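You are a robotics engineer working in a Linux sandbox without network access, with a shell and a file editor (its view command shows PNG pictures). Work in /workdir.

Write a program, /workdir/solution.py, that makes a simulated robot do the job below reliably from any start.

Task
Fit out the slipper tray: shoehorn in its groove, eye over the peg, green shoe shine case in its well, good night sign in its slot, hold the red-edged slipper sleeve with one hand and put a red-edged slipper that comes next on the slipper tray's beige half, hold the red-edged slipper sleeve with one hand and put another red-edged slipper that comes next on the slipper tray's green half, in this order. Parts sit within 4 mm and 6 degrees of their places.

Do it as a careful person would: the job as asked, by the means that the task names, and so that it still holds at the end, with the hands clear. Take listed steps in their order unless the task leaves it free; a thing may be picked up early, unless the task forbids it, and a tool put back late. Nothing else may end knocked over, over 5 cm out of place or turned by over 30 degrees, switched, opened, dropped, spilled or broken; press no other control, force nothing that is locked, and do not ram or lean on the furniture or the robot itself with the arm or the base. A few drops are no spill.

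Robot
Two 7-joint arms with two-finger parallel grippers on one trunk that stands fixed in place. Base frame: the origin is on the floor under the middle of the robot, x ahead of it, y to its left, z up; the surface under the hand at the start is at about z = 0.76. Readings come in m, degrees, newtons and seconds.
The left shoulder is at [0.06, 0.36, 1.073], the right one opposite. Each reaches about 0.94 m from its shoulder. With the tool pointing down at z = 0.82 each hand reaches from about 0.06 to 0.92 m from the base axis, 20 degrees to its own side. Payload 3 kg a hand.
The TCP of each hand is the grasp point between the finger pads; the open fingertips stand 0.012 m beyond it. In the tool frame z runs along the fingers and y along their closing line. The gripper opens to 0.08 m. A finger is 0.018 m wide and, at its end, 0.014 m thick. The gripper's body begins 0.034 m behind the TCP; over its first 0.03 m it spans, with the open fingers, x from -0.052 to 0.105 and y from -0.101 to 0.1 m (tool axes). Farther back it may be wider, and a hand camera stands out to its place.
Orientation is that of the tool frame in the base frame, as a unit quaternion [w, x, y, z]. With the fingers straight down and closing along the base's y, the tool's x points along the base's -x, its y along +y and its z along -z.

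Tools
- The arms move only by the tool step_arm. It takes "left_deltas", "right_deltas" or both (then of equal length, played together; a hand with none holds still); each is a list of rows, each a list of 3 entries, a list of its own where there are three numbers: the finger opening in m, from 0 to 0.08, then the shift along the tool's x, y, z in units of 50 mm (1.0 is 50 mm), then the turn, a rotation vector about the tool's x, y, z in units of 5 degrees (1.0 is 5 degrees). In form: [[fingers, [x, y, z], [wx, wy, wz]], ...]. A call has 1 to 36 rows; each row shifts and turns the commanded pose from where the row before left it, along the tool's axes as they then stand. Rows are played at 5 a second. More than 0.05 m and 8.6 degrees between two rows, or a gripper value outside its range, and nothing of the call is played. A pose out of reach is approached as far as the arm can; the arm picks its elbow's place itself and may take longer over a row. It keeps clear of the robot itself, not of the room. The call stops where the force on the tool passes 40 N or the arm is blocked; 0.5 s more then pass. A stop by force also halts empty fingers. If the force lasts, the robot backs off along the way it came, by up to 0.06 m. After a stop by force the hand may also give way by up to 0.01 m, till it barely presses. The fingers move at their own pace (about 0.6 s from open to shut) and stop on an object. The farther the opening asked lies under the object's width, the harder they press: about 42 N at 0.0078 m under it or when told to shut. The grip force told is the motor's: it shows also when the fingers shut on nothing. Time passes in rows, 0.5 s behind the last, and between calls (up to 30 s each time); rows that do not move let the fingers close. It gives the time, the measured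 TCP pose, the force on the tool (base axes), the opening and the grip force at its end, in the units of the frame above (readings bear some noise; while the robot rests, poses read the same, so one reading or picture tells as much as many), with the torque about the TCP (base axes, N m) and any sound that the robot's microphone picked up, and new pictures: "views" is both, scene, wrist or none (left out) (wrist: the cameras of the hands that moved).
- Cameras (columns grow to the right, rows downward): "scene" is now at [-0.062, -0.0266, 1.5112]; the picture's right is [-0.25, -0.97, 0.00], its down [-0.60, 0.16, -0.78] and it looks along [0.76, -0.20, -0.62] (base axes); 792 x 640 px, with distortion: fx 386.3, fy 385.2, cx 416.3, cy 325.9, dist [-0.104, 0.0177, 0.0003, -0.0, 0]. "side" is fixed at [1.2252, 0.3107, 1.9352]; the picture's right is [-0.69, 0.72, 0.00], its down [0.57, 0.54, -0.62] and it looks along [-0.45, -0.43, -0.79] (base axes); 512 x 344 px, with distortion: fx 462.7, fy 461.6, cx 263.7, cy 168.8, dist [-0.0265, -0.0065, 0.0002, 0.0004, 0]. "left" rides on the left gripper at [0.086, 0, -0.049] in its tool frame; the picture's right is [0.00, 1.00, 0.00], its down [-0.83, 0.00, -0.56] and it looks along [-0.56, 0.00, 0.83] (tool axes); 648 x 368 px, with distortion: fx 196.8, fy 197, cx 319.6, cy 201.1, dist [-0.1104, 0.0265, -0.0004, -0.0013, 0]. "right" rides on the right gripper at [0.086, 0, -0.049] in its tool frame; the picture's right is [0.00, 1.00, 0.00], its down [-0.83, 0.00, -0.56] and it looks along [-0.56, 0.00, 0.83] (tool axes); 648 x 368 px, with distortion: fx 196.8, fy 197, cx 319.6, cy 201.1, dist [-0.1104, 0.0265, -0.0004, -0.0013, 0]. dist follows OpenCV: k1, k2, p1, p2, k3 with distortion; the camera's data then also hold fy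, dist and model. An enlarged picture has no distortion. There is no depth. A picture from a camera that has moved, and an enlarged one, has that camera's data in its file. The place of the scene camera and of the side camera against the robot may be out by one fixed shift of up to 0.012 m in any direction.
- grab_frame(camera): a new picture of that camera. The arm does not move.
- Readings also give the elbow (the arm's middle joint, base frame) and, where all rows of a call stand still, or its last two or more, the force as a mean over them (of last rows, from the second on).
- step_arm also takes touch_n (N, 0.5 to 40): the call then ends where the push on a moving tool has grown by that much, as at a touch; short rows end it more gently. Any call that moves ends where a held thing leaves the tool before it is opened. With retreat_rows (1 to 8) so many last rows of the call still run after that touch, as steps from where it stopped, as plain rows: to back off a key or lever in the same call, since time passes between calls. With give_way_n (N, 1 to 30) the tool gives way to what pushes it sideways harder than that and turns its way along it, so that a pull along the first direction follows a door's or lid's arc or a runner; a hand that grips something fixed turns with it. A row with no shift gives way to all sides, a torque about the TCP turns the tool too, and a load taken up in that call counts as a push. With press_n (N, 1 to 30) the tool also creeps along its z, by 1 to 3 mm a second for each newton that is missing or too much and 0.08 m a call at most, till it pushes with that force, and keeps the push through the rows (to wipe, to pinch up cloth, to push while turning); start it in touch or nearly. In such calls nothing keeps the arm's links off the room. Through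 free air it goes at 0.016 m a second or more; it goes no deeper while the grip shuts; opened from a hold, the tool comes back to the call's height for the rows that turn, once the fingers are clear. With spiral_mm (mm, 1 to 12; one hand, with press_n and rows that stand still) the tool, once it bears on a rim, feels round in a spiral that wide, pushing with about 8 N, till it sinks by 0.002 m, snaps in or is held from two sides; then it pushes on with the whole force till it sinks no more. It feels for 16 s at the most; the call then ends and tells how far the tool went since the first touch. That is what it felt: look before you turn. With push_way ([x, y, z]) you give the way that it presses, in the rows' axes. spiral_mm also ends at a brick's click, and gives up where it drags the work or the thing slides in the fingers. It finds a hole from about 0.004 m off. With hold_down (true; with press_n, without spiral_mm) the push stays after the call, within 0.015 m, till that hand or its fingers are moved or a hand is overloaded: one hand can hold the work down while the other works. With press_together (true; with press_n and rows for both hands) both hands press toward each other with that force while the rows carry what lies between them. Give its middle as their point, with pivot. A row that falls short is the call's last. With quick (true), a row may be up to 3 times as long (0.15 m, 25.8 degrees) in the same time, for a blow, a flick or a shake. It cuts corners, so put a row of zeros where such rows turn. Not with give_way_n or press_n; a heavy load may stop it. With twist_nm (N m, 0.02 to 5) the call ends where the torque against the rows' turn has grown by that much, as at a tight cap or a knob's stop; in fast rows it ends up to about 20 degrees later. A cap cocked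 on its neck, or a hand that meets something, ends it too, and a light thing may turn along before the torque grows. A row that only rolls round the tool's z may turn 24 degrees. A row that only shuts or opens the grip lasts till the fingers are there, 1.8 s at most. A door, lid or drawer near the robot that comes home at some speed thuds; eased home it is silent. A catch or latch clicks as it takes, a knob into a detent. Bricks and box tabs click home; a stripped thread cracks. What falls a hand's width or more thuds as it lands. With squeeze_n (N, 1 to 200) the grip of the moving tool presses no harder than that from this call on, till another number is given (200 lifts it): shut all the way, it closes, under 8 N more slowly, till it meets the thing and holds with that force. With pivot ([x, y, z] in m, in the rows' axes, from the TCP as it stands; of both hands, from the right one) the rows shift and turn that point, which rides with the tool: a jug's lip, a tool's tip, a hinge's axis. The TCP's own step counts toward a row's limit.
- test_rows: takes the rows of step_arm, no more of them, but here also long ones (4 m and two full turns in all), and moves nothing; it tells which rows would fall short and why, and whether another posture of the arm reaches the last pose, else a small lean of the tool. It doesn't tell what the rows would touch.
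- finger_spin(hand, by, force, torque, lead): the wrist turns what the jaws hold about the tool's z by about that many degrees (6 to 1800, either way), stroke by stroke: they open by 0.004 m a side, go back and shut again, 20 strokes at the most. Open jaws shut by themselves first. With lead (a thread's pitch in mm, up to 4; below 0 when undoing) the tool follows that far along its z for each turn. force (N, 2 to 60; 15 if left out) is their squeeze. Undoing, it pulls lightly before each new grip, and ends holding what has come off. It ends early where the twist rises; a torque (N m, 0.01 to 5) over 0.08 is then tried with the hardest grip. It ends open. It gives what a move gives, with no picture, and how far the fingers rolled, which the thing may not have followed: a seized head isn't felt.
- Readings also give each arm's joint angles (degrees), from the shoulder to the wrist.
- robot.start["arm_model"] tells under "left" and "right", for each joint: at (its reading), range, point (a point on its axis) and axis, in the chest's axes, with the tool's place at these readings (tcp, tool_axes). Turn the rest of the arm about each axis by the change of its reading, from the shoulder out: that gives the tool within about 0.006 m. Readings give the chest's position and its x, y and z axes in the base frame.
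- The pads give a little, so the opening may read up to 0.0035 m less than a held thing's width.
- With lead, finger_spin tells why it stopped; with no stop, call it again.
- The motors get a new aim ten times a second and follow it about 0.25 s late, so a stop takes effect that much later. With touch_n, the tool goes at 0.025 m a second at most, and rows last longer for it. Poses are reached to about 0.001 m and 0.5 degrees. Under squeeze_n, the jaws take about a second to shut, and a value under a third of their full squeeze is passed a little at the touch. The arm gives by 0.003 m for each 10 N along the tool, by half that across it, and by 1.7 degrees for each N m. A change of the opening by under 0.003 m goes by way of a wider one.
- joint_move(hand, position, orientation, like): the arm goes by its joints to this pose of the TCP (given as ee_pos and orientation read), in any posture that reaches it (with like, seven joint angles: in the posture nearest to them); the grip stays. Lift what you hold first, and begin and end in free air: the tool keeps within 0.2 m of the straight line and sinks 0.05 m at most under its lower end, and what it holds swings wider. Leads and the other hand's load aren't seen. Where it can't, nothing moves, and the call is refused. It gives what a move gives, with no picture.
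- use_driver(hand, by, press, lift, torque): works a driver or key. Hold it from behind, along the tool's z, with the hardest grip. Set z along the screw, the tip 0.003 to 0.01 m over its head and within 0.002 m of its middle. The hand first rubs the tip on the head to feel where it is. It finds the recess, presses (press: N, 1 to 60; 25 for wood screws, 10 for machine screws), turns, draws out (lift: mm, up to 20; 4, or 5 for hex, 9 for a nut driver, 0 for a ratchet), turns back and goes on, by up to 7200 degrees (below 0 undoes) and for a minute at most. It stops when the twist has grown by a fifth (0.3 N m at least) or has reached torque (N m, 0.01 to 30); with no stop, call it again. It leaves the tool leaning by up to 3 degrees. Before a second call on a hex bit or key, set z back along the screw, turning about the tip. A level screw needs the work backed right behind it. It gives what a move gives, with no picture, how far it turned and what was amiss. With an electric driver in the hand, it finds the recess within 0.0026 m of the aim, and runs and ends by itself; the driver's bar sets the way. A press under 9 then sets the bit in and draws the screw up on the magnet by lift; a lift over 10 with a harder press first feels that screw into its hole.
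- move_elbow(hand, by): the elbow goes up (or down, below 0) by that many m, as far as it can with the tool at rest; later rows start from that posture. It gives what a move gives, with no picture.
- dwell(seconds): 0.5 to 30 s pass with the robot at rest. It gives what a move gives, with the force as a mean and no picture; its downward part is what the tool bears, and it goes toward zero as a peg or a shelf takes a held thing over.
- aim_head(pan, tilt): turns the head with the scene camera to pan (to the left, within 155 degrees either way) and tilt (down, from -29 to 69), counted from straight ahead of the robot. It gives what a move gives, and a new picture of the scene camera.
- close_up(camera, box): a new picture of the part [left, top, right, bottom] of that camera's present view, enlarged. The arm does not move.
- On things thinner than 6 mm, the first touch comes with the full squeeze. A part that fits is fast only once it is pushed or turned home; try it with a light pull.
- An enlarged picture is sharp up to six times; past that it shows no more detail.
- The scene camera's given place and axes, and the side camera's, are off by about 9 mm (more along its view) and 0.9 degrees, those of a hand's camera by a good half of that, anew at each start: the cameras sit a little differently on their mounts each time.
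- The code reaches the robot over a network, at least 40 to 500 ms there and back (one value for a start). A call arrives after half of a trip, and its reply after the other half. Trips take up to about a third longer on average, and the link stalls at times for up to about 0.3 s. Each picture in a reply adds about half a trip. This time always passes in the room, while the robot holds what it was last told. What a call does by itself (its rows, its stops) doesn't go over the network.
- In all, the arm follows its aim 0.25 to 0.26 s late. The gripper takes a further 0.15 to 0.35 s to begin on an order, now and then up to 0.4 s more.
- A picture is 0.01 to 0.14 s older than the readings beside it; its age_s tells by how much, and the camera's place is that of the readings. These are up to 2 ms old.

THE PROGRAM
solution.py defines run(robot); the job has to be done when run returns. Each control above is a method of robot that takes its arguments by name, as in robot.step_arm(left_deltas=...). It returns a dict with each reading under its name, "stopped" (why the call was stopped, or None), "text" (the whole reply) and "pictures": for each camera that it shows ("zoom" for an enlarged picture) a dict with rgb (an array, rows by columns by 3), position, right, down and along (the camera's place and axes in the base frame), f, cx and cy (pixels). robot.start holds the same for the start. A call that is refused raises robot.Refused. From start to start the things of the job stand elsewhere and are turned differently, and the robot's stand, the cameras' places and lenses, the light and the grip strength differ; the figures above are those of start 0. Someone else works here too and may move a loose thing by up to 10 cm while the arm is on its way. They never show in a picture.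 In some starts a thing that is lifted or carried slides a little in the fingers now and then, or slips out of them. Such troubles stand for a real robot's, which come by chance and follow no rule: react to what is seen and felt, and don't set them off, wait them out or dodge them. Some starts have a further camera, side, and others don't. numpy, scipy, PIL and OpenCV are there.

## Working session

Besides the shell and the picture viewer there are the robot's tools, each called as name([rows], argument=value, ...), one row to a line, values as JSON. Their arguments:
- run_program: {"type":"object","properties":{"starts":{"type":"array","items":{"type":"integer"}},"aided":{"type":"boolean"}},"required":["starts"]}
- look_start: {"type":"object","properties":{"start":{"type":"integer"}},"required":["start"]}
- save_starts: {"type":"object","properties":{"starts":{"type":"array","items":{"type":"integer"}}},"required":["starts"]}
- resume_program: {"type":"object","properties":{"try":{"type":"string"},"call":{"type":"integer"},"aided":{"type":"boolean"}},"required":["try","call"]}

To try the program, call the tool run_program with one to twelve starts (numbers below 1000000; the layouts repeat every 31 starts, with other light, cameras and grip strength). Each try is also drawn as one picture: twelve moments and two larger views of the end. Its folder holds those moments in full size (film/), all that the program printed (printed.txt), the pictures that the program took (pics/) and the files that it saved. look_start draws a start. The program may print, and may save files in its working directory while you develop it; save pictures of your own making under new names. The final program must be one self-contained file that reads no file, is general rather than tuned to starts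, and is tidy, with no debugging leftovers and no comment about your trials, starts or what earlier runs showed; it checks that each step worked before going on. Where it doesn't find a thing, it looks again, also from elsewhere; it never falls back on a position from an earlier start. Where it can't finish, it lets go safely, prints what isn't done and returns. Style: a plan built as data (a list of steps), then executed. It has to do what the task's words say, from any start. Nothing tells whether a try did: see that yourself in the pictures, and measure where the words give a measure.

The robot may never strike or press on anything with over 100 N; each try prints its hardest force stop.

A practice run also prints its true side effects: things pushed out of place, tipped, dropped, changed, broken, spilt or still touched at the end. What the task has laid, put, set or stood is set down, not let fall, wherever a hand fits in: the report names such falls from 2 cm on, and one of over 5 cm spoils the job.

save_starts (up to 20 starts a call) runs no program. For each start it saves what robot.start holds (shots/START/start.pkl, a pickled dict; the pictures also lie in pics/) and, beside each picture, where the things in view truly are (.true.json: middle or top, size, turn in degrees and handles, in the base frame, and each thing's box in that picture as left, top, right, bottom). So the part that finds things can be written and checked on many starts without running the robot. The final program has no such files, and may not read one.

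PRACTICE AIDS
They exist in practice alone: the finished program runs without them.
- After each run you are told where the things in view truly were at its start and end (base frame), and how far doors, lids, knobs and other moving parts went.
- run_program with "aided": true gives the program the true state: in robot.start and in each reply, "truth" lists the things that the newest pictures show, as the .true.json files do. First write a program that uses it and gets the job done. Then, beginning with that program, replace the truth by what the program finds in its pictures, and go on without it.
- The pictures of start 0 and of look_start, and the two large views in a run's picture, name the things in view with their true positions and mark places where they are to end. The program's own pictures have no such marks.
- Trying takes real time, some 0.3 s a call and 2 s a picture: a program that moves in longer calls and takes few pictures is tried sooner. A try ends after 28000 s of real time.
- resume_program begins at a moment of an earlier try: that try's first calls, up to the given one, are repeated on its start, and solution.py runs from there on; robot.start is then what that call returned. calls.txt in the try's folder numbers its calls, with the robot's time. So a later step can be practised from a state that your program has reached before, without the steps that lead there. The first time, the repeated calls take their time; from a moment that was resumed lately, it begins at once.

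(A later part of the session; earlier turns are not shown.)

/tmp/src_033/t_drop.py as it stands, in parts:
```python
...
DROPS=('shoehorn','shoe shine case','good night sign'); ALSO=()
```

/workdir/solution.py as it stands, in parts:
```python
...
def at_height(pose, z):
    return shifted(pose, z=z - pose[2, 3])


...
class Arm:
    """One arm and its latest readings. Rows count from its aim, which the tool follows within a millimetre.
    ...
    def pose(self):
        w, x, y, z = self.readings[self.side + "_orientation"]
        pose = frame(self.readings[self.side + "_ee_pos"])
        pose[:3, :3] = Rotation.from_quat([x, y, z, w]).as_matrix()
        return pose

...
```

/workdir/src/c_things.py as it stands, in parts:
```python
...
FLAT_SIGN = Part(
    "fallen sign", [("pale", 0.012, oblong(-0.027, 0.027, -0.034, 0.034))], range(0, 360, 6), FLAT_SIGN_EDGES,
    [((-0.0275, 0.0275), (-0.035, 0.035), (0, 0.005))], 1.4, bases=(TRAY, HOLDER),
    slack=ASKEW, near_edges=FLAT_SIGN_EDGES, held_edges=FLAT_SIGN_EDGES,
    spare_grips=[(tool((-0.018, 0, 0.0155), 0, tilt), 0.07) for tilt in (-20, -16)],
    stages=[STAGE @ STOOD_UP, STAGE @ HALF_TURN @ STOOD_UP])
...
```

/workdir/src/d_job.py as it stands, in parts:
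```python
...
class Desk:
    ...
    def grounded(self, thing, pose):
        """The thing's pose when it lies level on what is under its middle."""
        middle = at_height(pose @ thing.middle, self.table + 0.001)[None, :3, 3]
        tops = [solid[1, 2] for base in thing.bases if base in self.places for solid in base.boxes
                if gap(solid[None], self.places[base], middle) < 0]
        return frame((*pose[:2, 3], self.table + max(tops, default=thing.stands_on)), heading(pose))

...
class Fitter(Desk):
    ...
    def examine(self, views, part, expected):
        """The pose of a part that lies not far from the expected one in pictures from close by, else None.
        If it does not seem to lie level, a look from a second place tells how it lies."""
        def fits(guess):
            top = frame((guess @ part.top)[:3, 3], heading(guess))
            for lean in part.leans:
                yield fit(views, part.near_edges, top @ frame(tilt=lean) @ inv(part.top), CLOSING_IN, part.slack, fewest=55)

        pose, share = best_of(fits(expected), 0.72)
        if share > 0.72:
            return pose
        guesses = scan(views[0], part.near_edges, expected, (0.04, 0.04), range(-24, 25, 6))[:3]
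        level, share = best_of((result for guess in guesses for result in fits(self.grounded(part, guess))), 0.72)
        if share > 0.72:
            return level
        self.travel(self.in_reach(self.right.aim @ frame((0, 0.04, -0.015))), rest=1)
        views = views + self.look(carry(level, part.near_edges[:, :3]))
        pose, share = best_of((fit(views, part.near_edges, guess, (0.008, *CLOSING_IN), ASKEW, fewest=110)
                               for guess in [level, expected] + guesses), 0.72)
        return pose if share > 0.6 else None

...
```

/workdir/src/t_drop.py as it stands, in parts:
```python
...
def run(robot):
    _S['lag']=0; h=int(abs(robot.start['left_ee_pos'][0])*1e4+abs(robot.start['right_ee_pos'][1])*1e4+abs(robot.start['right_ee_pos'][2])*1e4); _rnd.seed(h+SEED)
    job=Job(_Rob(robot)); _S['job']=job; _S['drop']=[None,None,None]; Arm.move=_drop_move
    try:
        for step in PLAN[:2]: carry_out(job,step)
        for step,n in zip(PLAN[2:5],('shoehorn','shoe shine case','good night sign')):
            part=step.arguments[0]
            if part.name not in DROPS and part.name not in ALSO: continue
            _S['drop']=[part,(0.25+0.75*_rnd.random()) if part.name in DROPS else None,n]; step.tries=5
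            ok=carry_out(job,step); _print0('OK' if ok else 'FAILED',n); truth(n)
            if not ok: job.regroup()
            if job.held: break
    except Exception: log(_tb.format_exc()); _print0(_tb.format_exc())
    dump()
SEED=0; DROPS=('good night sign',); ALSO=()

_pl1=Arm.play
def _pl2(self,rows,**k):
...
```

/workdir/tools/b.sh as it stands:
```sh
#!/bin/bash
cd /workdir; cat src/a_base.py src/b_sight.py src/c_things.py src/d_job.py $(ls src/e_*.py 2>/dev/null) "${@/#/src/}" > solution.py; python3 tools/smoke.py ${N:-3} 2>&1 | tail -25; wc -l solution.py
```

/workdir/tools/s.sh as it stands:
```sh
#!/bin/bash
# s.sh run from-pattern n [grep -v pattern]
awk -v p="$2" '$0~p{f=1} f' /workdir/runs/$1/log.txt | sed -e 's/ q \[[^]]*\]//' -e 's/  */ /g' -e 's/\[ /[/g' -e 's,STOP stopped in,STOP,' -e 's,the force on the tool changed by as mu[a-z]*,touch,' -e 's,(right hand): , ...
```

```bash
cd /workdir; W=175 tools/s.sh 035_start16 "DROP" 600 'lag|fit find_flat_sign .* 0\.[0-6]' | head -24; echo; W=150 tools/s.sh 035_start9 "DROP" 600 'spot|lag|fit find_flat_sign .* 0\.[0-6]' | sed "s/'name': 'good night sign', //" | head -36
```

```text
77.8 DROP good night sign [822.1 -113.4 840.2 178.6 44.1 0.2] part [824.1 -113.5 801. -0.3 -3.8 -1.5]
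77.8 TRUE {'name': 'good night sign', 'centre': [0.758, -0.091, 0.767], 'yaw': -92.0, 'tilt': 90, 'foot_top_z': [0.765, 0.77]}
77.8 PRINT put the good night sign in its slot: dropped
79.7 #57 _pl2<move<_drop_move r 1 [821.9 -115. 849.1 178.6 44.1 0.2] F [0.0, 0.0, -0.4] w80.1/0.0 g0/27 
83.0 #58 _pl2<move<_drop_move r 13 [637.4 35.6 855.6 89.9 24.9 -0.1] F [-0.8, -0.7, -0.3] w80.1/0.0 g0/28 
83.0 fit find_flat_sign #59 share 0.82 change [6.6 -3.3 -5. -0.7 -0.5 -1.9] at [760.6 -93.3 759.8 -0.7 -0.5 -1.9]
87.7 #62 _pl2<move<_drop_move r 11 [660.2 -197.8 1052.7 -0.2 21.9 -0. ] F [-0.3, 0.1, 0.0] w80.1/0.0 g0/27 
87.7 spot fallen sign None
87.7 spot shoehorn [577.4 -115.2 759.3 -0. 0. 32.1]
87.7 spot shoe shine case [634.6 -145.2 759.3 -0. 0. 88.6]
92.4 #64 _pl2<move<_drop_move r 6 [616.2 -420.7 1053.2 -0.2 25.1 -0.2] F [-0.3, 0.3, -0.4] w80.1/0.0 g0/28 
92.4 spot fallen sign None
96.6 #66 _pl2<move<_drop_move r 11 [571.8 25.9 1047.3 25. 14.9 0. ] F [-0.2, -0.4, 1.0] w80.1/0.0 g0/28 
96.6 spot fallen sign None
100.3 #68 _pl2<move<_drop_move r 9 [599.7 -154.7 1054.3 90. 25.2 0.2] F [0.4, 0.0, 0.1] w80.1/0.0 g0/27 
100.3 spot fallen sign None
107.0 #70 _pl2<move<_drop_move r 23 [599.3 65.5 1042.5 -90.1 41.8 0.1] F [0.6, 0.0, 0.2] w80.1/0.0 g0/28 
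107.0 spot fallen sign None
111.8 #72 _pl2<move<_drop_move r 13 [720. -249.6 1026.3 0. 0. 0. ] F [0.3, 0.4, -0.3] w80.1/0.0 g0/28 
111.8 spot fallen sign None
111.8 PRINT put the good night sign in its slot: the fallen sign is nowhere to be seen
114.0 #74 _pl2<move<_drop_move r 1 [720. -249.3 1026.4 -0.1 0. 0. ] F [-0.8, 0.1, 0.3] w80.1/0.0 g0/28 
117.2 #75 _pl2<move<_drop_move r 13 [637.3 35.8 855.1 89.9 25.1 -0.3] F [0.1, -0.3, 0.0] w80.1/0.0 g0/27 
117.2 fit find_flat_sign #76 share 0.82 change [6.2 -3. -4.5 -0.4 -0.4 -1.5] at [760.2 -93. 760.4 -0.4 -0.4 -1.5]

56.9 DROP good night sign [684.7 -193.9 840.7 199.6 39.9 -0.2] part [684.7 -193.8 801.6 0.1 -0.2 19.8]
56.9 TRUE {'centre': [0.655, -0.21, 0.777], 'yaw': -60.0, 'tilt': 95, 'foot_top_z': [0.768, 0.786]}
56.9 PRINT put the good night sign in its slot: dropped
58.3 #34 _pl2<move<_drop_move r 1 [685. -193.3 849.2 199.6 39.9 -0.2] F [0.3, -0.3, -0.6] w79.9/0.3 g0/22 
62.1 #35 _pl2<move<_drop_move r 15 [617.3 -129.4 855. 90.2 24.9 -0. ] F [-0.3, -1.1, -0.2] w79.9/0.3 g0/23 
67.8 #40 _pl2<move<_drop_move r 11 [641.2 -221.9 836.8 26.5 -25.4 8.4] F [0.5, 0.8, -0.5] w79.9/79.5 g0/0 
67.8 fit fits #42 share 0.98 change [0.7 1.6 1.7 6.7 -4.4 0.3] at [655.5 -208.6 774.4 7.6 -2.6 29.6]
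69.8 #43 _pl2<move<_drop_move r 1 [640.9 -219.9 804.4 27.2 -24.4 7.2] F [-0.8, 0.6, -0.7] w79.9/79.5 g0/0 
71.4 #44 _pl2<feel<pick r 4 [640.3 -220.6 789. 27.2 -24.4 7.2] F [0.1, 0.5, -0.1] w79.9/79.5 g0/0 
73.0 #45 _pl2 r 2 [640.3 -220.6 788.8 27.2 -24.4 7.2] F [0.6, -0.3, 0.2] w79.9/68.5 g0/33 
74.4 #46 _pl2<move<_drop_move r 3 [640.2 -220.7 804.7 27.2 -24.4 7.2] F [0.0, 0.2, 0.9] w79.9/68.5 g0/33 
74.4 TRUE {'centre': [0.656, -0.21, 0.793], 'yaw': -60.0, 'tilt': 95, 'foot_top_z': [0.784, 0.801]}
74.4 think [655.9 -210. 792.7] tilt 94.4
74.4 fit > #49 share 0.84 change [-0.9 0.2 0.4 0.1 -0.3 -0.3] at [640.9 -220.1 804.8 -39.2 151.7 17.4]
79.9 #50 _pl2<move<_drop_move r 17 [722.4 -378.3 823.8 89.6 70.2 0.4] F [0.9, 0.5, -0.6] w79.9/68.5 g0/33 
79.9 TRUE {'centre': [0.722, -0.392, 0.806], 'yaw': -1.0, 'tilt': 0, 'foot_top_z': [0.778, 0.834]}
79.9 think [722. -391.9 804.9] tilt 0.1
82.6 #52 _pl2<feel<lay_down r 7 [723. -378.7 810.4 90.1 70. 0.9] F [-1.0, 0.2, 0.5] w79.9/68.5 g0/33 
82.6 TRUE {'centre': [0.723, -0.392, 0.793], 'yaw': -1.0, 'tilt': 0, 'foot_top_z': [0.765, 0.82]}
82.6 think [722.5 -392.3 791.4] tilt 0.3
84.6 #54 _pl2 r 2 [723. -378.7 810.3 89.9 70.1 0.7] F [0.0, 0.1, 0.8] w79.9/77.8 g0/0 
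84.6 TRUE {'centre': [0.723, -0.392, 0.792], 'yaw': -1.0, 'tilt': 0, 'foot_top_z': [0.765, 0.82]}
84.6 think [722.5 -392.3 791.3] tilt 0.2
86.6 #56 _pl2<move<_drop_move r 3 [723. -379.9 850.3 89.9 70.1 0.7] F [1.1, 1.6, 0.4] w79.9/77.8 g0/0 
86.6 TRUE {'centre': [0.723, -0.392, 0.792], 'yaw': -1.0, 'tilt': 0, 'foot_top_z': [0.765, 0.82]}
89.0 #59 _pl2<move<_drop_move r 4 [722.1 -393. 855.3 89.1 40.2 -0.2] F [0.7, -0.6, -0.5] w79.9/77.8 g0/0 
89.0 TRUE {'centre': [0.723, -0.392, 0.792], 'yaw': -1.0, 'tilt': 0, 'foot_top_z': [0.765, 0.82]}
89.0 fit fits #62 share 0.89 change [-0.2 0. -0.1 0. 0. 0. ] at [722.4 -392. 765.2 0. 0. -90.7]
91.3 #63 _pl2<move<_drop_move r 1 [722.6 -392. 839.6 89.1 40.2 -0.2] F [-0.4, -0.3, -0.1] w79.9/77.8 g0/0 
93.9 #64 _pl2<feel<pick r 9 [722.6 -391.9 805.4 89.3 40.2 -0.1] F [0.1, 0.6, -0.1] w79.9/77.8 g0/0 
95.5 #65 _pl2 r 2 [722.6 -392.2 805.6 89. 39.8 -0.3] F [0.8, -0.1, 0.6] w79.9/69.5 g0/32 
97.0 #66 _pl2<move<_drop_move r 3 [722.2 -392.9 821.3 89. 39.8 -0.3] F [-0.4, -0.5, -0.2] w79.9/69.5 g0/32 
100.7 #67 _pl2<move<_drop_move r 15 [920.2 -323.9 838.1 179.5 40. -0.4] F [0.7, -0.4, -0.2] w79.9/69.5 g0/32 
100.7 fit > #69 share 0.99 change [-0.2 0. 0.4 -0.1 -0.1 0. ] at [920.3 -323.9 837.6 -169. 0.6 -61.3]
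100.7 fit fits #69 share 0.77 change [0.1 0.1 0.2 0. -0. -0.1] at [789.5 -323.8 759.9 0. -0. -0.5]
103.7 #70 _pl2<move<_drop_move r 5 [934.4 -324.6 819.1 179.5 39.9 -0.4] F [0.6, 0.0, -0.6] w79.9/69.5 g0/32 
```

```bash
cd /workdir; python3 - <<'E'
def sub(f,a,b):
    s=open(f).read(); assert s.count(a)==1,(f,a,s.count(a)); open(f,'w').write(s.replace(a,b))
c='src/c_things.py'; d='src/d_job.py'; t='src/t_drop.py'
sub(d,'''                    if share > 0.72:
                        return pose
''','''                    if share > 0.72:
                        return at_height(pose, max(pose[2, 3], self.grounded(FLAT_SIGN, pose)[2, 3]))
''')
sub(c,"for tilt in (-20, -16)]","for tilt in (-20, -16, -12)]")
s=open(t).read(); s=s[:s.index('_pl1=Arm.play')]
s=s.replace("SEED=0; DROPS=('good night sign',)","SEED=1; DROPS=('shoehorn','shoe shine case','good night sign')").replace("(0.25+0.75*_rnd.random())","(0.15+0.85*_rnd.random())")
open(t,'w').write(s)
E
tools/b.sh dev.py t_all.py; cat src/{a_base,b_sight,c_things,d_job,e_slippers,dev,t_all,t_drop}.py > solution.py
```

```text
0 2 ['0s The slipper tray is fitted out.', 'clock 0.0']
1 2 ['0s The slipper tray is fitted out.']
2 3 ['0s The slipper tray is fitted out.']
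1625 solution.py
```

run_program(starts=[2,3,5,11,16,18], aided=true)

```text
start 2: the program ran to its end; ended at 230 s after 174 calls; force stops 0; side effects: none; picture: runs/036_start2/film.png
truly, at the start (base frame, m): shoehorn middle [0.519, -0.161, 0.768], turned -175.0 degrees; shoe shine case middle [0.628, -0.274, 0.773], turned -114.0 degrees; good night sign middle [0.625, -0.091, 0.792], turned -75.0 degrees; red-edged slipper middle [0.59, 0.146, 0.773]; red-edged slipper sleeve middle [0.59, 0.124, 0.769]; slipper tray's beige half top [0.89, -0.274, 0.765], turned -90.0 degrees; red-edged slipper middle [0.59, 0.145, 0.764]; slipper tray's green half top [0.759, -0.274, 0.765], turned -90.0 degrees; sponge middle [0.755, 0.03, 0.776]; sign holder middle [0.625, -0.091, 0.767], turned -75.0 degrees; coaster middle [0.76, 0.195, 0.763], turned -90.0 degrees; coaster middle [0.76, 0.32, 0.763], turned -90.0 degrees
truly, at the end (base frame, m): shoehorn middle [0.836, -0.095, 0.78], turned -91.0 degrees; shoe shine case middle [0.702, -0.095, 0.785], turned -91.0 degrees; good night sign middle [0.938, -0.274, 0.792], turned -91.0 degrees; red-edged slipper middle [0.59, 0.146, 0.773]; red-edged slipper sleeve middle [0.59, 0.124, 0.769]; slipper tray's beige half top [0.859, -0.274, 0.765], turned -90.0 degrees; red-edged slipper middle [0.59, 0.145, 0.764]; slipper tray's green half top [0.728, -0.273, 0.765], turned -90.0 degrees; slipper tray middle [0.803, -0.249, 0.775], turned -90.0 degrees; night light middle [1.135, -0.31, 0.835], turned -90.0 degrees; water bottle middle [1.1, -0.47, 0.847], turned -110.0 degrees; lid middle [1.1, -0.47, 0.931], turned -110.0 degrees; water bottle middle [1.105, -0.54, 0.847], turned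 -95.0 degrees; lid middle [1.105, -0.54, 0.931], turned -95.0 degrees; sponge middle [0.755, 0.03, 0.776]; slipper sleeve middle [0.95, -0.629, 0.769]
DROP shoehorn [0.601, -0.136, 0.847] -> ([0.603, -0.141, 0.768], -152.0, 0, [0.76, 0.776])
55s dropped
OK shoehorn
DROP shoe shine case [0.742, -0.094, 0.812] -> ([0.74, -0.097, 0.793], -90.0, 1, [0.78, 0.806])
130s dropped
OK shoe shine case
DROP good night sign [0.86, -0.234, 0.846] -> ([0.825, -0.213, 0.792], -85.0, 0, [0.765, 0.82])
178s dropped
OK good night sign

start 3: the program ran to its end; ended at 587 s after 355 calls; force stops 0; side effects: none; picture: runs/036_start3/film.png
truly, at the start (base frame, m): shoehorn middle [0.506, -0.134, 0.768], turned 156.0 degrees; shoe shine case middle [0.489, -0.005, 0.773], turned 44.0 degrees; good night sign middle [0.625, 0.014, 0.792], turned -78.0 degrees; red-edged slipper middle [0.59, 0.245, 0.764]; red-edged slipper sleeve middle [0.59, 0.224, 0.769]; slipper tray's beige half top [0.89, -0.174, 0.765], turned -90.0 degrees; red-edged slipper middle [0.59, 0.246, 0.773]; slipper tray's green half top [0.759, -0.174, 0.765], turned -90.0 degrees; slipper tray middle [0.834, -0.15, 0.775], turned -90.0 degrees; sign holder middle [0.625, 0.014, 0.767], turned -78.0 degrees; sponge middle [0.755, 0.13, 0.776]; slipper sleeve middle [0.774, -0.509, 0.769]; coaster middle [0.76, 0.295, 0.763], turned -90.0 degrees; grey-edged slipper middle [0.776, -0.53, 0.776]; grey-edged slipper middle [0.774, -0.531, 0.764]; coaster middle [0.76, 0.42, 0.763], turned -90.0 degrees
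truly, at the end (base frame, m): shoehorn middle [0.831, 0.003, 0.78], turned 89.0 degrees; shoe shine case middle [0.544, 0.041, 0.777], turned 119.0 degrees; good night sign middle [0.63, 0.015, 0.792], turned -77.0 degrees; red-edged slipper middle [0.59, 0.245, 0.764]; red-edged slipper sleeve middle [0.59, 0.224, 0.769]; slipper tray's beige half top [0.852, -0.174, 0.765], turned -91.0 degrees; red-edged slipper middle [0.59, 0.246, 0.773]; slipper tray's green half top [0.721, -0.172, 0.765], turned -91.0 degrees; slipper tray middle [0.796, -0.149, 0.775], turned -91.0 degrees; slipper sleeve middle [0.774, -0.509, 0.769]; sign holder middle [0.626, 0.014, 0.767], turned -77.0 degrees; grey-edged slipper middle [0.776, -0.53, 0.776]; grey-edged slipper middle [0.774, -0.531, 0.764]; lid middle [1.1, -0.37, 0.931], turned -110.0 degrees; coaster middle [0.76, 0.42, 0.763], turned -90.0 degrees; lid middle [1.105, -0.44, 0.931], turned -95.0 degrees
DROP shoehorn [0.709, -0.04, 0.847] -> ([0.709, -0.059, 0.773], 103.0, 180, [0.765, 0.781])
58s dropped
OK shoehorn
DROP shoe shine case [0.658, 0.008, 0.85] -> ([0.544, 0.041, 0.777], 119.0, 90, [0.76, 0.794])
146s dropped
199s the good night sign is nowhere to be seen
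262s the good night sign is nowhere to be seen
291s the good night sign is nowhere to be seen
328s there is no way to grip the shoe shine case
FAILED shoe shine case
371s the good night sign is nowhere to be seen
424s the good night sign is nowhere to be seen
477s the good night sign is nowhere to be seen
532s the good night sign is nowhere to be seen
584s the good night sign is nowhere to be seen
FAILED good night sign

start 5: the program ran to its end; ended at 544 s after 304 calls; force stops 0; side effects: none; picture: runs/036_start5/film.png
truly, at the start (base frame, m): shoehorn middle [0.469, 0.039, 0.768], turned 1.0 degrees; shoe shine case middle [0.536, 0.024, 0.773], turned 4.0 degrees; good night sign middle [0.648, 0.0, 0.792], turned -88.0 degrees; red-edged slipper middle [0.59, 0.246, 0.773]; red-edged slipper sleeve middle [0.59, 0.224, 0.769]; slipper tray's beige half top [0.89, -0.174, 0.765], turned -90.0 degrees; red-edged slipper middle [0.59, 0.245, 0.764]; slipper tray's green half top [0.759, -0.174, 0.765], turned -90.0 degrees; coaster middle [0.76, 0.295, 0.763], turned -90.0 degrees; sponge middle [0.755, 0.13, 0.776]; coaster middle [0.76, 0.42, 0.763], turned -90.0 degrees; sign holder middle [0.648, 0.0, 0.767], turned -88.0 degrees; slipper tray middle [0.834, -0.15, 0.775], turned -90.0 degrees; wooden tray middle [0.99, 0.265, 0.791], turned -90.0 degrees
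truly, at the end (base frame, m): shoehorn middle [0.828, 0.003, 0.78], turned -91.0 degrees; shoe shine case middle [0.551, 0.057, 0.773], turned 20.0 degrees; good night sign middle [0.638, 0.002, 0.792], turned -91.0 degrees; red-edged slipper middle [0.59, 0.246, 0.773]; red-edged slipper sleeve middle [0.589, 0.224, 0.768]; slipper tray's beige half top [0.851, -0.175, 0.765], turned -91.0 degrees; red-edged slipper middle [0.59, 0.245, 0.764]; slipper tray's green half top [0.72, -0.174, 0.765], turned -91.0 degrees; slipper tray middle [0.794, -0.151, 0.775], turned -91.0 degrees; slipper sleeve middle [0.774, -0.509, 0.769]; sign holder middle [0.634, 0.002, 0.767], turned -91.0 degrees; grey-edged slipper middle [0.776, -0.53, 0.776]; grey-edged slipper middle [0.774, -0.531, 0.764]; lid middle [1.1, -0.37, 0.931], turned -110.0 degrees; coaster middle [0.76, 0.42, 0.763], turned -90.0 degrees; lid middle [1.105, -0.44, 0.931], turned -95.0 degrees
DROP shoehorn [0.669, -0.125, 0.839] -> ([0.692, -0.142, 0.773], 161.0, 0, [0.765, 0.781])
63s dropped
OK shoehorn
159s there is no way to grip the shoe shine case
200s there is no way to grip the shoe shine case
241s there is no way to grip the shoe shine case
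284s there is no way to grip the shoe shine case
DROP shoe shine case [0.633, 0.01, 0.847] -> ([0.551, 0.057, 0.773], 20.0, 179, [0.76, 0.787])
318s dropped
FAILED shoe shine case
365s the good night sign is nowhere to be seen
439s the good night sign is nowhere to be seen
474s the fallen sign is nowhere to be seen
508s the fallen sign is nowhere to be seen
541s the fallen sign is nowhere to be seen
FAILED good night sign

start 11: the program ran to its end; ended at 229 s after 149 calls; force stops 0; side effects: none; picture: runs/036_start11/film.png
truly, at the start (base frame, m): shoehorn middle [0.58, -0.35, 0.768], turned -81.0 degrees; shoe shine case middle [0.515, -0.257, 0.773], turned 81.0 degrees; good night sign middle [0.617, -0.168, 0.792], turned -62.0 degrees; red-edged slipper middle [0.59, 0.095, 0.764]; red-edged slipper sleeve middle [0.59, 0.074, 0.769]; slipper tray's beige half top [0.89, -0.324, 0.765], turned -90.0 degrees; red-edged slipper middle [0.59, 0.096, 0.773]; slipper tray's green half top [0.759, -0.324, 0.765], turned -90.0 degrees; sign holder middle [0.617, -0.168, 0.767], turned -62.0 degrees; sponge middle [0.755, -0.02, 0.776]
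truly, at the end (base frame, m): shoehorn middle [0.829, -0.145, 0.78], turned -91.0 degrees; shoe shine case middle [0.695, -0.144, 0.785], turned 89.0 degrees; good night sign middle [0.931, -0.325, 0.792], turned -90.0 degrees; red-edged slipper middle [0.59, 0.095, 0.764]; red-edged slipper sleeve middle [0.59, 0.074, 0.769]; slipper tray's beige half top [0.852, -0.323, 0.765], turned -90.0 degrees; red-edged slipper middle [0.59, 0.096, 0.773]; slipper tray's green half top [0.721, -0.322, 0.765], turned -90.0 degrees; slipper tray middle [0.796, -0.299, 0.775], turned -90.0 degrees; night light middle [1.135, -0.36, 0.835], turned -90.0 degrees; water bottle middle [1.1, -0.52, 0.847], turned -110.0 degrees; lid middle [1.1, -0.52, 0.931], turned -110.0 degrees; water bottle middle [1.105, -0.59, 0.847], turned -95.0 degrees; lid middle [1.105, -0.59, 0.931], turned -95.0 degrees; sponge middle [0.755, -0.02, 0.776]; sign holder middle [0.617, -0.167, 0.767], turned -62.0 degrees
64s row 1 steps farther than a row can; nothing moved
OK shoehorn
DROP shoe shine case [0.74, -0.145, 0.811] -> ([0.739, -0.145, 0.793], 90.0, 1, [0.78, 0.807])
113s dropped
OK shoe shine case
DROP good night sign [0.617, -0.167, 0.838] -> ([0.617, -0.166, 0.792], -62.0, 0, [0.765, 0.82])
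190s dropped
OK good night sign

start 16: the program ran to its end; ended at 317 s after 203 calls; force stops 0; side effects: none; picture: runs/036_start16/film.png
truly, at the start (base frame, m): shoehorn middle [0.525, -0.149, 0.768], turned -58.0 degrees; shoe shine case middle [0.64, -0.145, 0.773], turned -4.0 degrees; good night sign middle [0.647, 0.009, 0.792], turned -103.0 degrees; red-edged slipper middle [0.59, 0.245, 0.764]; red-edged slipper sleeve middle [0.59, 0.224, 0.769]; slipper tray's beige half top [0.89, -0.174, 0.765], turned -90.0 degrees; red-edged slipper middle [0.59, 0.246, 0.773]; slipper tray's green half top [0.759, -0.174, 0.765], turned -90.0 degrees; sign holder middle [0.647, 0.009, 0.767], turned -103.0 degrees; sponge middle [0.755, 0.13, 0.776]; coaster middle [0.76, 0.295, 0.763], turned -90.0 degrees; slipper tray middle [0.834, -0.15, 0.775], turned -90.0 degrees; coaster middle [0.76, 0.42, 0.763], turned -90.0 degrees
truly, at the end (base frame, m): shoehorn middle [0.73, -0.048, 0.775], turned -80.0 degrees; shoe shine case middle [0.696, 0.006, 0.785], turned -91.0 degrees; good night sign middle [0.931, -0.176, 0.792], turned -91.0 degrees; red-edged slipper middle [0.59, 0.245, 0.764]; red-edged slipper sleeve middle [0.59, 0.224, 0.769]; slipper tray's beige half top [0.853, -0.175, 0.765], turned -91.0 degrees; red-edged slipper middle [0.59, 0.246, 0.773]; slipper tray's green half top [0.722, -0.173, 0.765], turned -91.0 degrees; slipper tray middle [0.797, -0.15, 0.775], turned -91.0 degrees; night light middle [1.135, -0.21, 0.835], turned -90.0 degrees; water bottle middle [1.1, -0.37, 0.847], turned -110.0 degrees; lid middle [1.1, -0.37, 0.931], turned -110.0 degrees; water bottle middle [1.105, -0.44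, 0.847], turned -95.0 degrees; lid middle [1.105, -0.44, 0.931], turned -95.0 degrees; sign holder middle [0.636, 0.009, 0.767], turned -93.0 degrees; sponge middle [0.755, 0.13, 0.776]
DROP shoehorn [0.828, 0.002, 0.819] -> ([0.73, -0.049, 0.775], -80.0, 2, [0.765, 0.785])
69s dropped
103s there is no way to grip the shoehorn
125s there is no way to grip the shoehorn
149s there is no way to grip the shoehorn
172s there is no way to grip the shoehorn
FAILED shoehorn
DROP shoe shine case [0.696, -0.036, 0.818] -> ([0.697, -0.1, 0.778], -71.0, 0, [0.765, 0.791])
194s dropped
OK shoe shine case
DROP good night sign [0.887, -0.156, 0.849] -> ([0.825, -0.113, 0.792], -92.0, 0, [0.765, 0.82])
283s dropped
OK good night sign

start 18: the program ran to its end; ended at 312 s after 217 calls; force stops 0; side effects: none; picture: runs/036_start18/film.png
truly, at the start (base frame, m): shoehorn middle [0.556, -0.119, 0.768], turned -171.0 degrees; shoe shine case middle [0.601, -0.33, 0.773], turned 72.0 degrees; good night sign middle [0.638, -0.186, 0.792], turned -106.0 degrees; red-edged slipper middle [0.59, 0.145, 0.764]; red-edged slipper sleeve middle [0.59, 0.124, 0.769]; slipper tray's beige half top [0.89, -0.274, 0.765], turned -90.0 degrees; red-edged slipper middle [0.59, 0.146, 0.773]; slipper tray's green half top [0.759, -0.274, 0.765], turned -90.0 degrees; coaster middle [0.76, 0.195, 0.763], turned -90.0 degrees; coaster middle [0.76, 0.32, 0.763], turned -90.0 degrees; sponge middle [0.755, 0.03, 0.776]; sign holder middle [0.638, -0.186, 0.767], turned -106.0 degrees; wooden tray middle [0.99, 0.165, 0.791], turned -90.0 degrees
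truly, at the end (base frame, m): shoehorn middle [0.835, -0.096, 0.78], turned -91.0 degrees; shoe shine case middle [0.732, -0.178, 0.778], turned -77.0 degrees; good night sign middle [0.936, -0.274, 0.792], turned -91.0 degrees; red-edged slipper middle [0.59, 0.145, 0.764]; red-edged slipper sleeve middle [0.59, 0.124, 0.769]; slipper tray's beige half top [0.858, -0.273, 0.765], turned -91.0 degrees; red-edged slipper middle [0.59, 0.146, 0.773]; slipper tray's green half top [0.727, -0.272, 0.765], turned -91.0 degrees; slipper tray middle [0.802, -0.249, 0.775], turned -91.0 degrees; night light middle [1.135, -0.31, 0.835], turned -90.0 degrees; water bottle middle [1.1, -0.47, 0.847], turned -110.0 degrees; lid middle [1.1, -0.47, 0.931], turned -110.0 degrees; water bottle middle [1.105, -0.54, 0.847], turned -95.0 degrees; sign holder middle [0.633, -0.186, 0.767], turned -100.0 degrees; lid middle [1.105, -0.54, 0.931], turned -95.0 degrees; sponge middle [0.755, 0.03, 0.776]
DROP shoehorn [0.832, -0.097, 0.807] -> ([0.778, -0.099, 0.788], -104.0, 0, [0.78, 0.796])
62s dropped
OK shoehorn
DROP shoe shine case [0.723, -0.127, 0.847] -> ([0.732, -0.178, 0.778], -77.0, 180, [0.765, 0.791])
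104s dropped
160s the shoe shine case is nowhere to be seen
191s the shoe shine case is nowhere to be seen
224s the shoe shine case is nowhere to be seen
255s the shoe shine case is nowhere to be seen
FAILED shoe shine case
DROP good night sign [0.67, -0.197, 0.826] -> ([0.67, -0.199, 0.792], -98.0, 0, [0.765, 0.82])
276s dropped
OK good night sign
```

```bash
cd /workdir && ls && wc -l src/*.py && cat tools/b.sh tools/s.sh && ls runs 2>/dev/null | tail -5
```

```text
data
exp1.py
lib0.py
log.txt
pics
runs
shots
solution.py
src
start0
tools
view
  212 src/a_base.py
  290 src/b_sight.py
  167 src/c_things.py
  490 src/d_job.py
   83 src/dev.py
    9 src/dev_head.py
  359 src/e_slippers.py
   39 src/exp_data.py
   24 src/t_all.py
   30 src/t_drop.py
   12 src/t_lat.py
   25 src/t_pinch.py
   15 src/t_rigid.py
   41 src/t_slip.py
   25 src/t_var.py
 1821 total
#!/bin/bash
cd /workdir; cat src/a_base.py src/b_sight.py src/c_things.py src/d_job.py $(ls src/e_*.py 2>/dev/null) "${@/#/src/}" > solution.py; python3 tools/smoke.py ${N:-3} 2>&1 | tail -25; wc -l solution.py
#!/bin/bash
# s.sh run from-pattern n [grep -v pattern]
awk -v p="$2" '$0~p{f=1} f' /workdir/runs/$1/log.txt | sed -e 's/ q \[[^]]*\]//' -e 's/  */ /g' -e 's/\[ /[/g' -e 's,STOP stopped in,STOP,' -e 's,the force on the tool changed by as mu[a-z]*,touch,' -e 's,(right hand): ,,' -e 's/<g[<a-z_]*//' -e 's/<lay_slipper[<a-z_]*//' -e 's/^ *//' -e 's/ mid \[[^]]*\]//' -e 's/PRINT hold the sleeve and put a slipper on the/PRINT/' | grep -vE "${4:-^$}" | cut -c1-${W:-150} | head -${3:-60}
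036_start16
036_start18
036_start2
036_start3
036_start5
```

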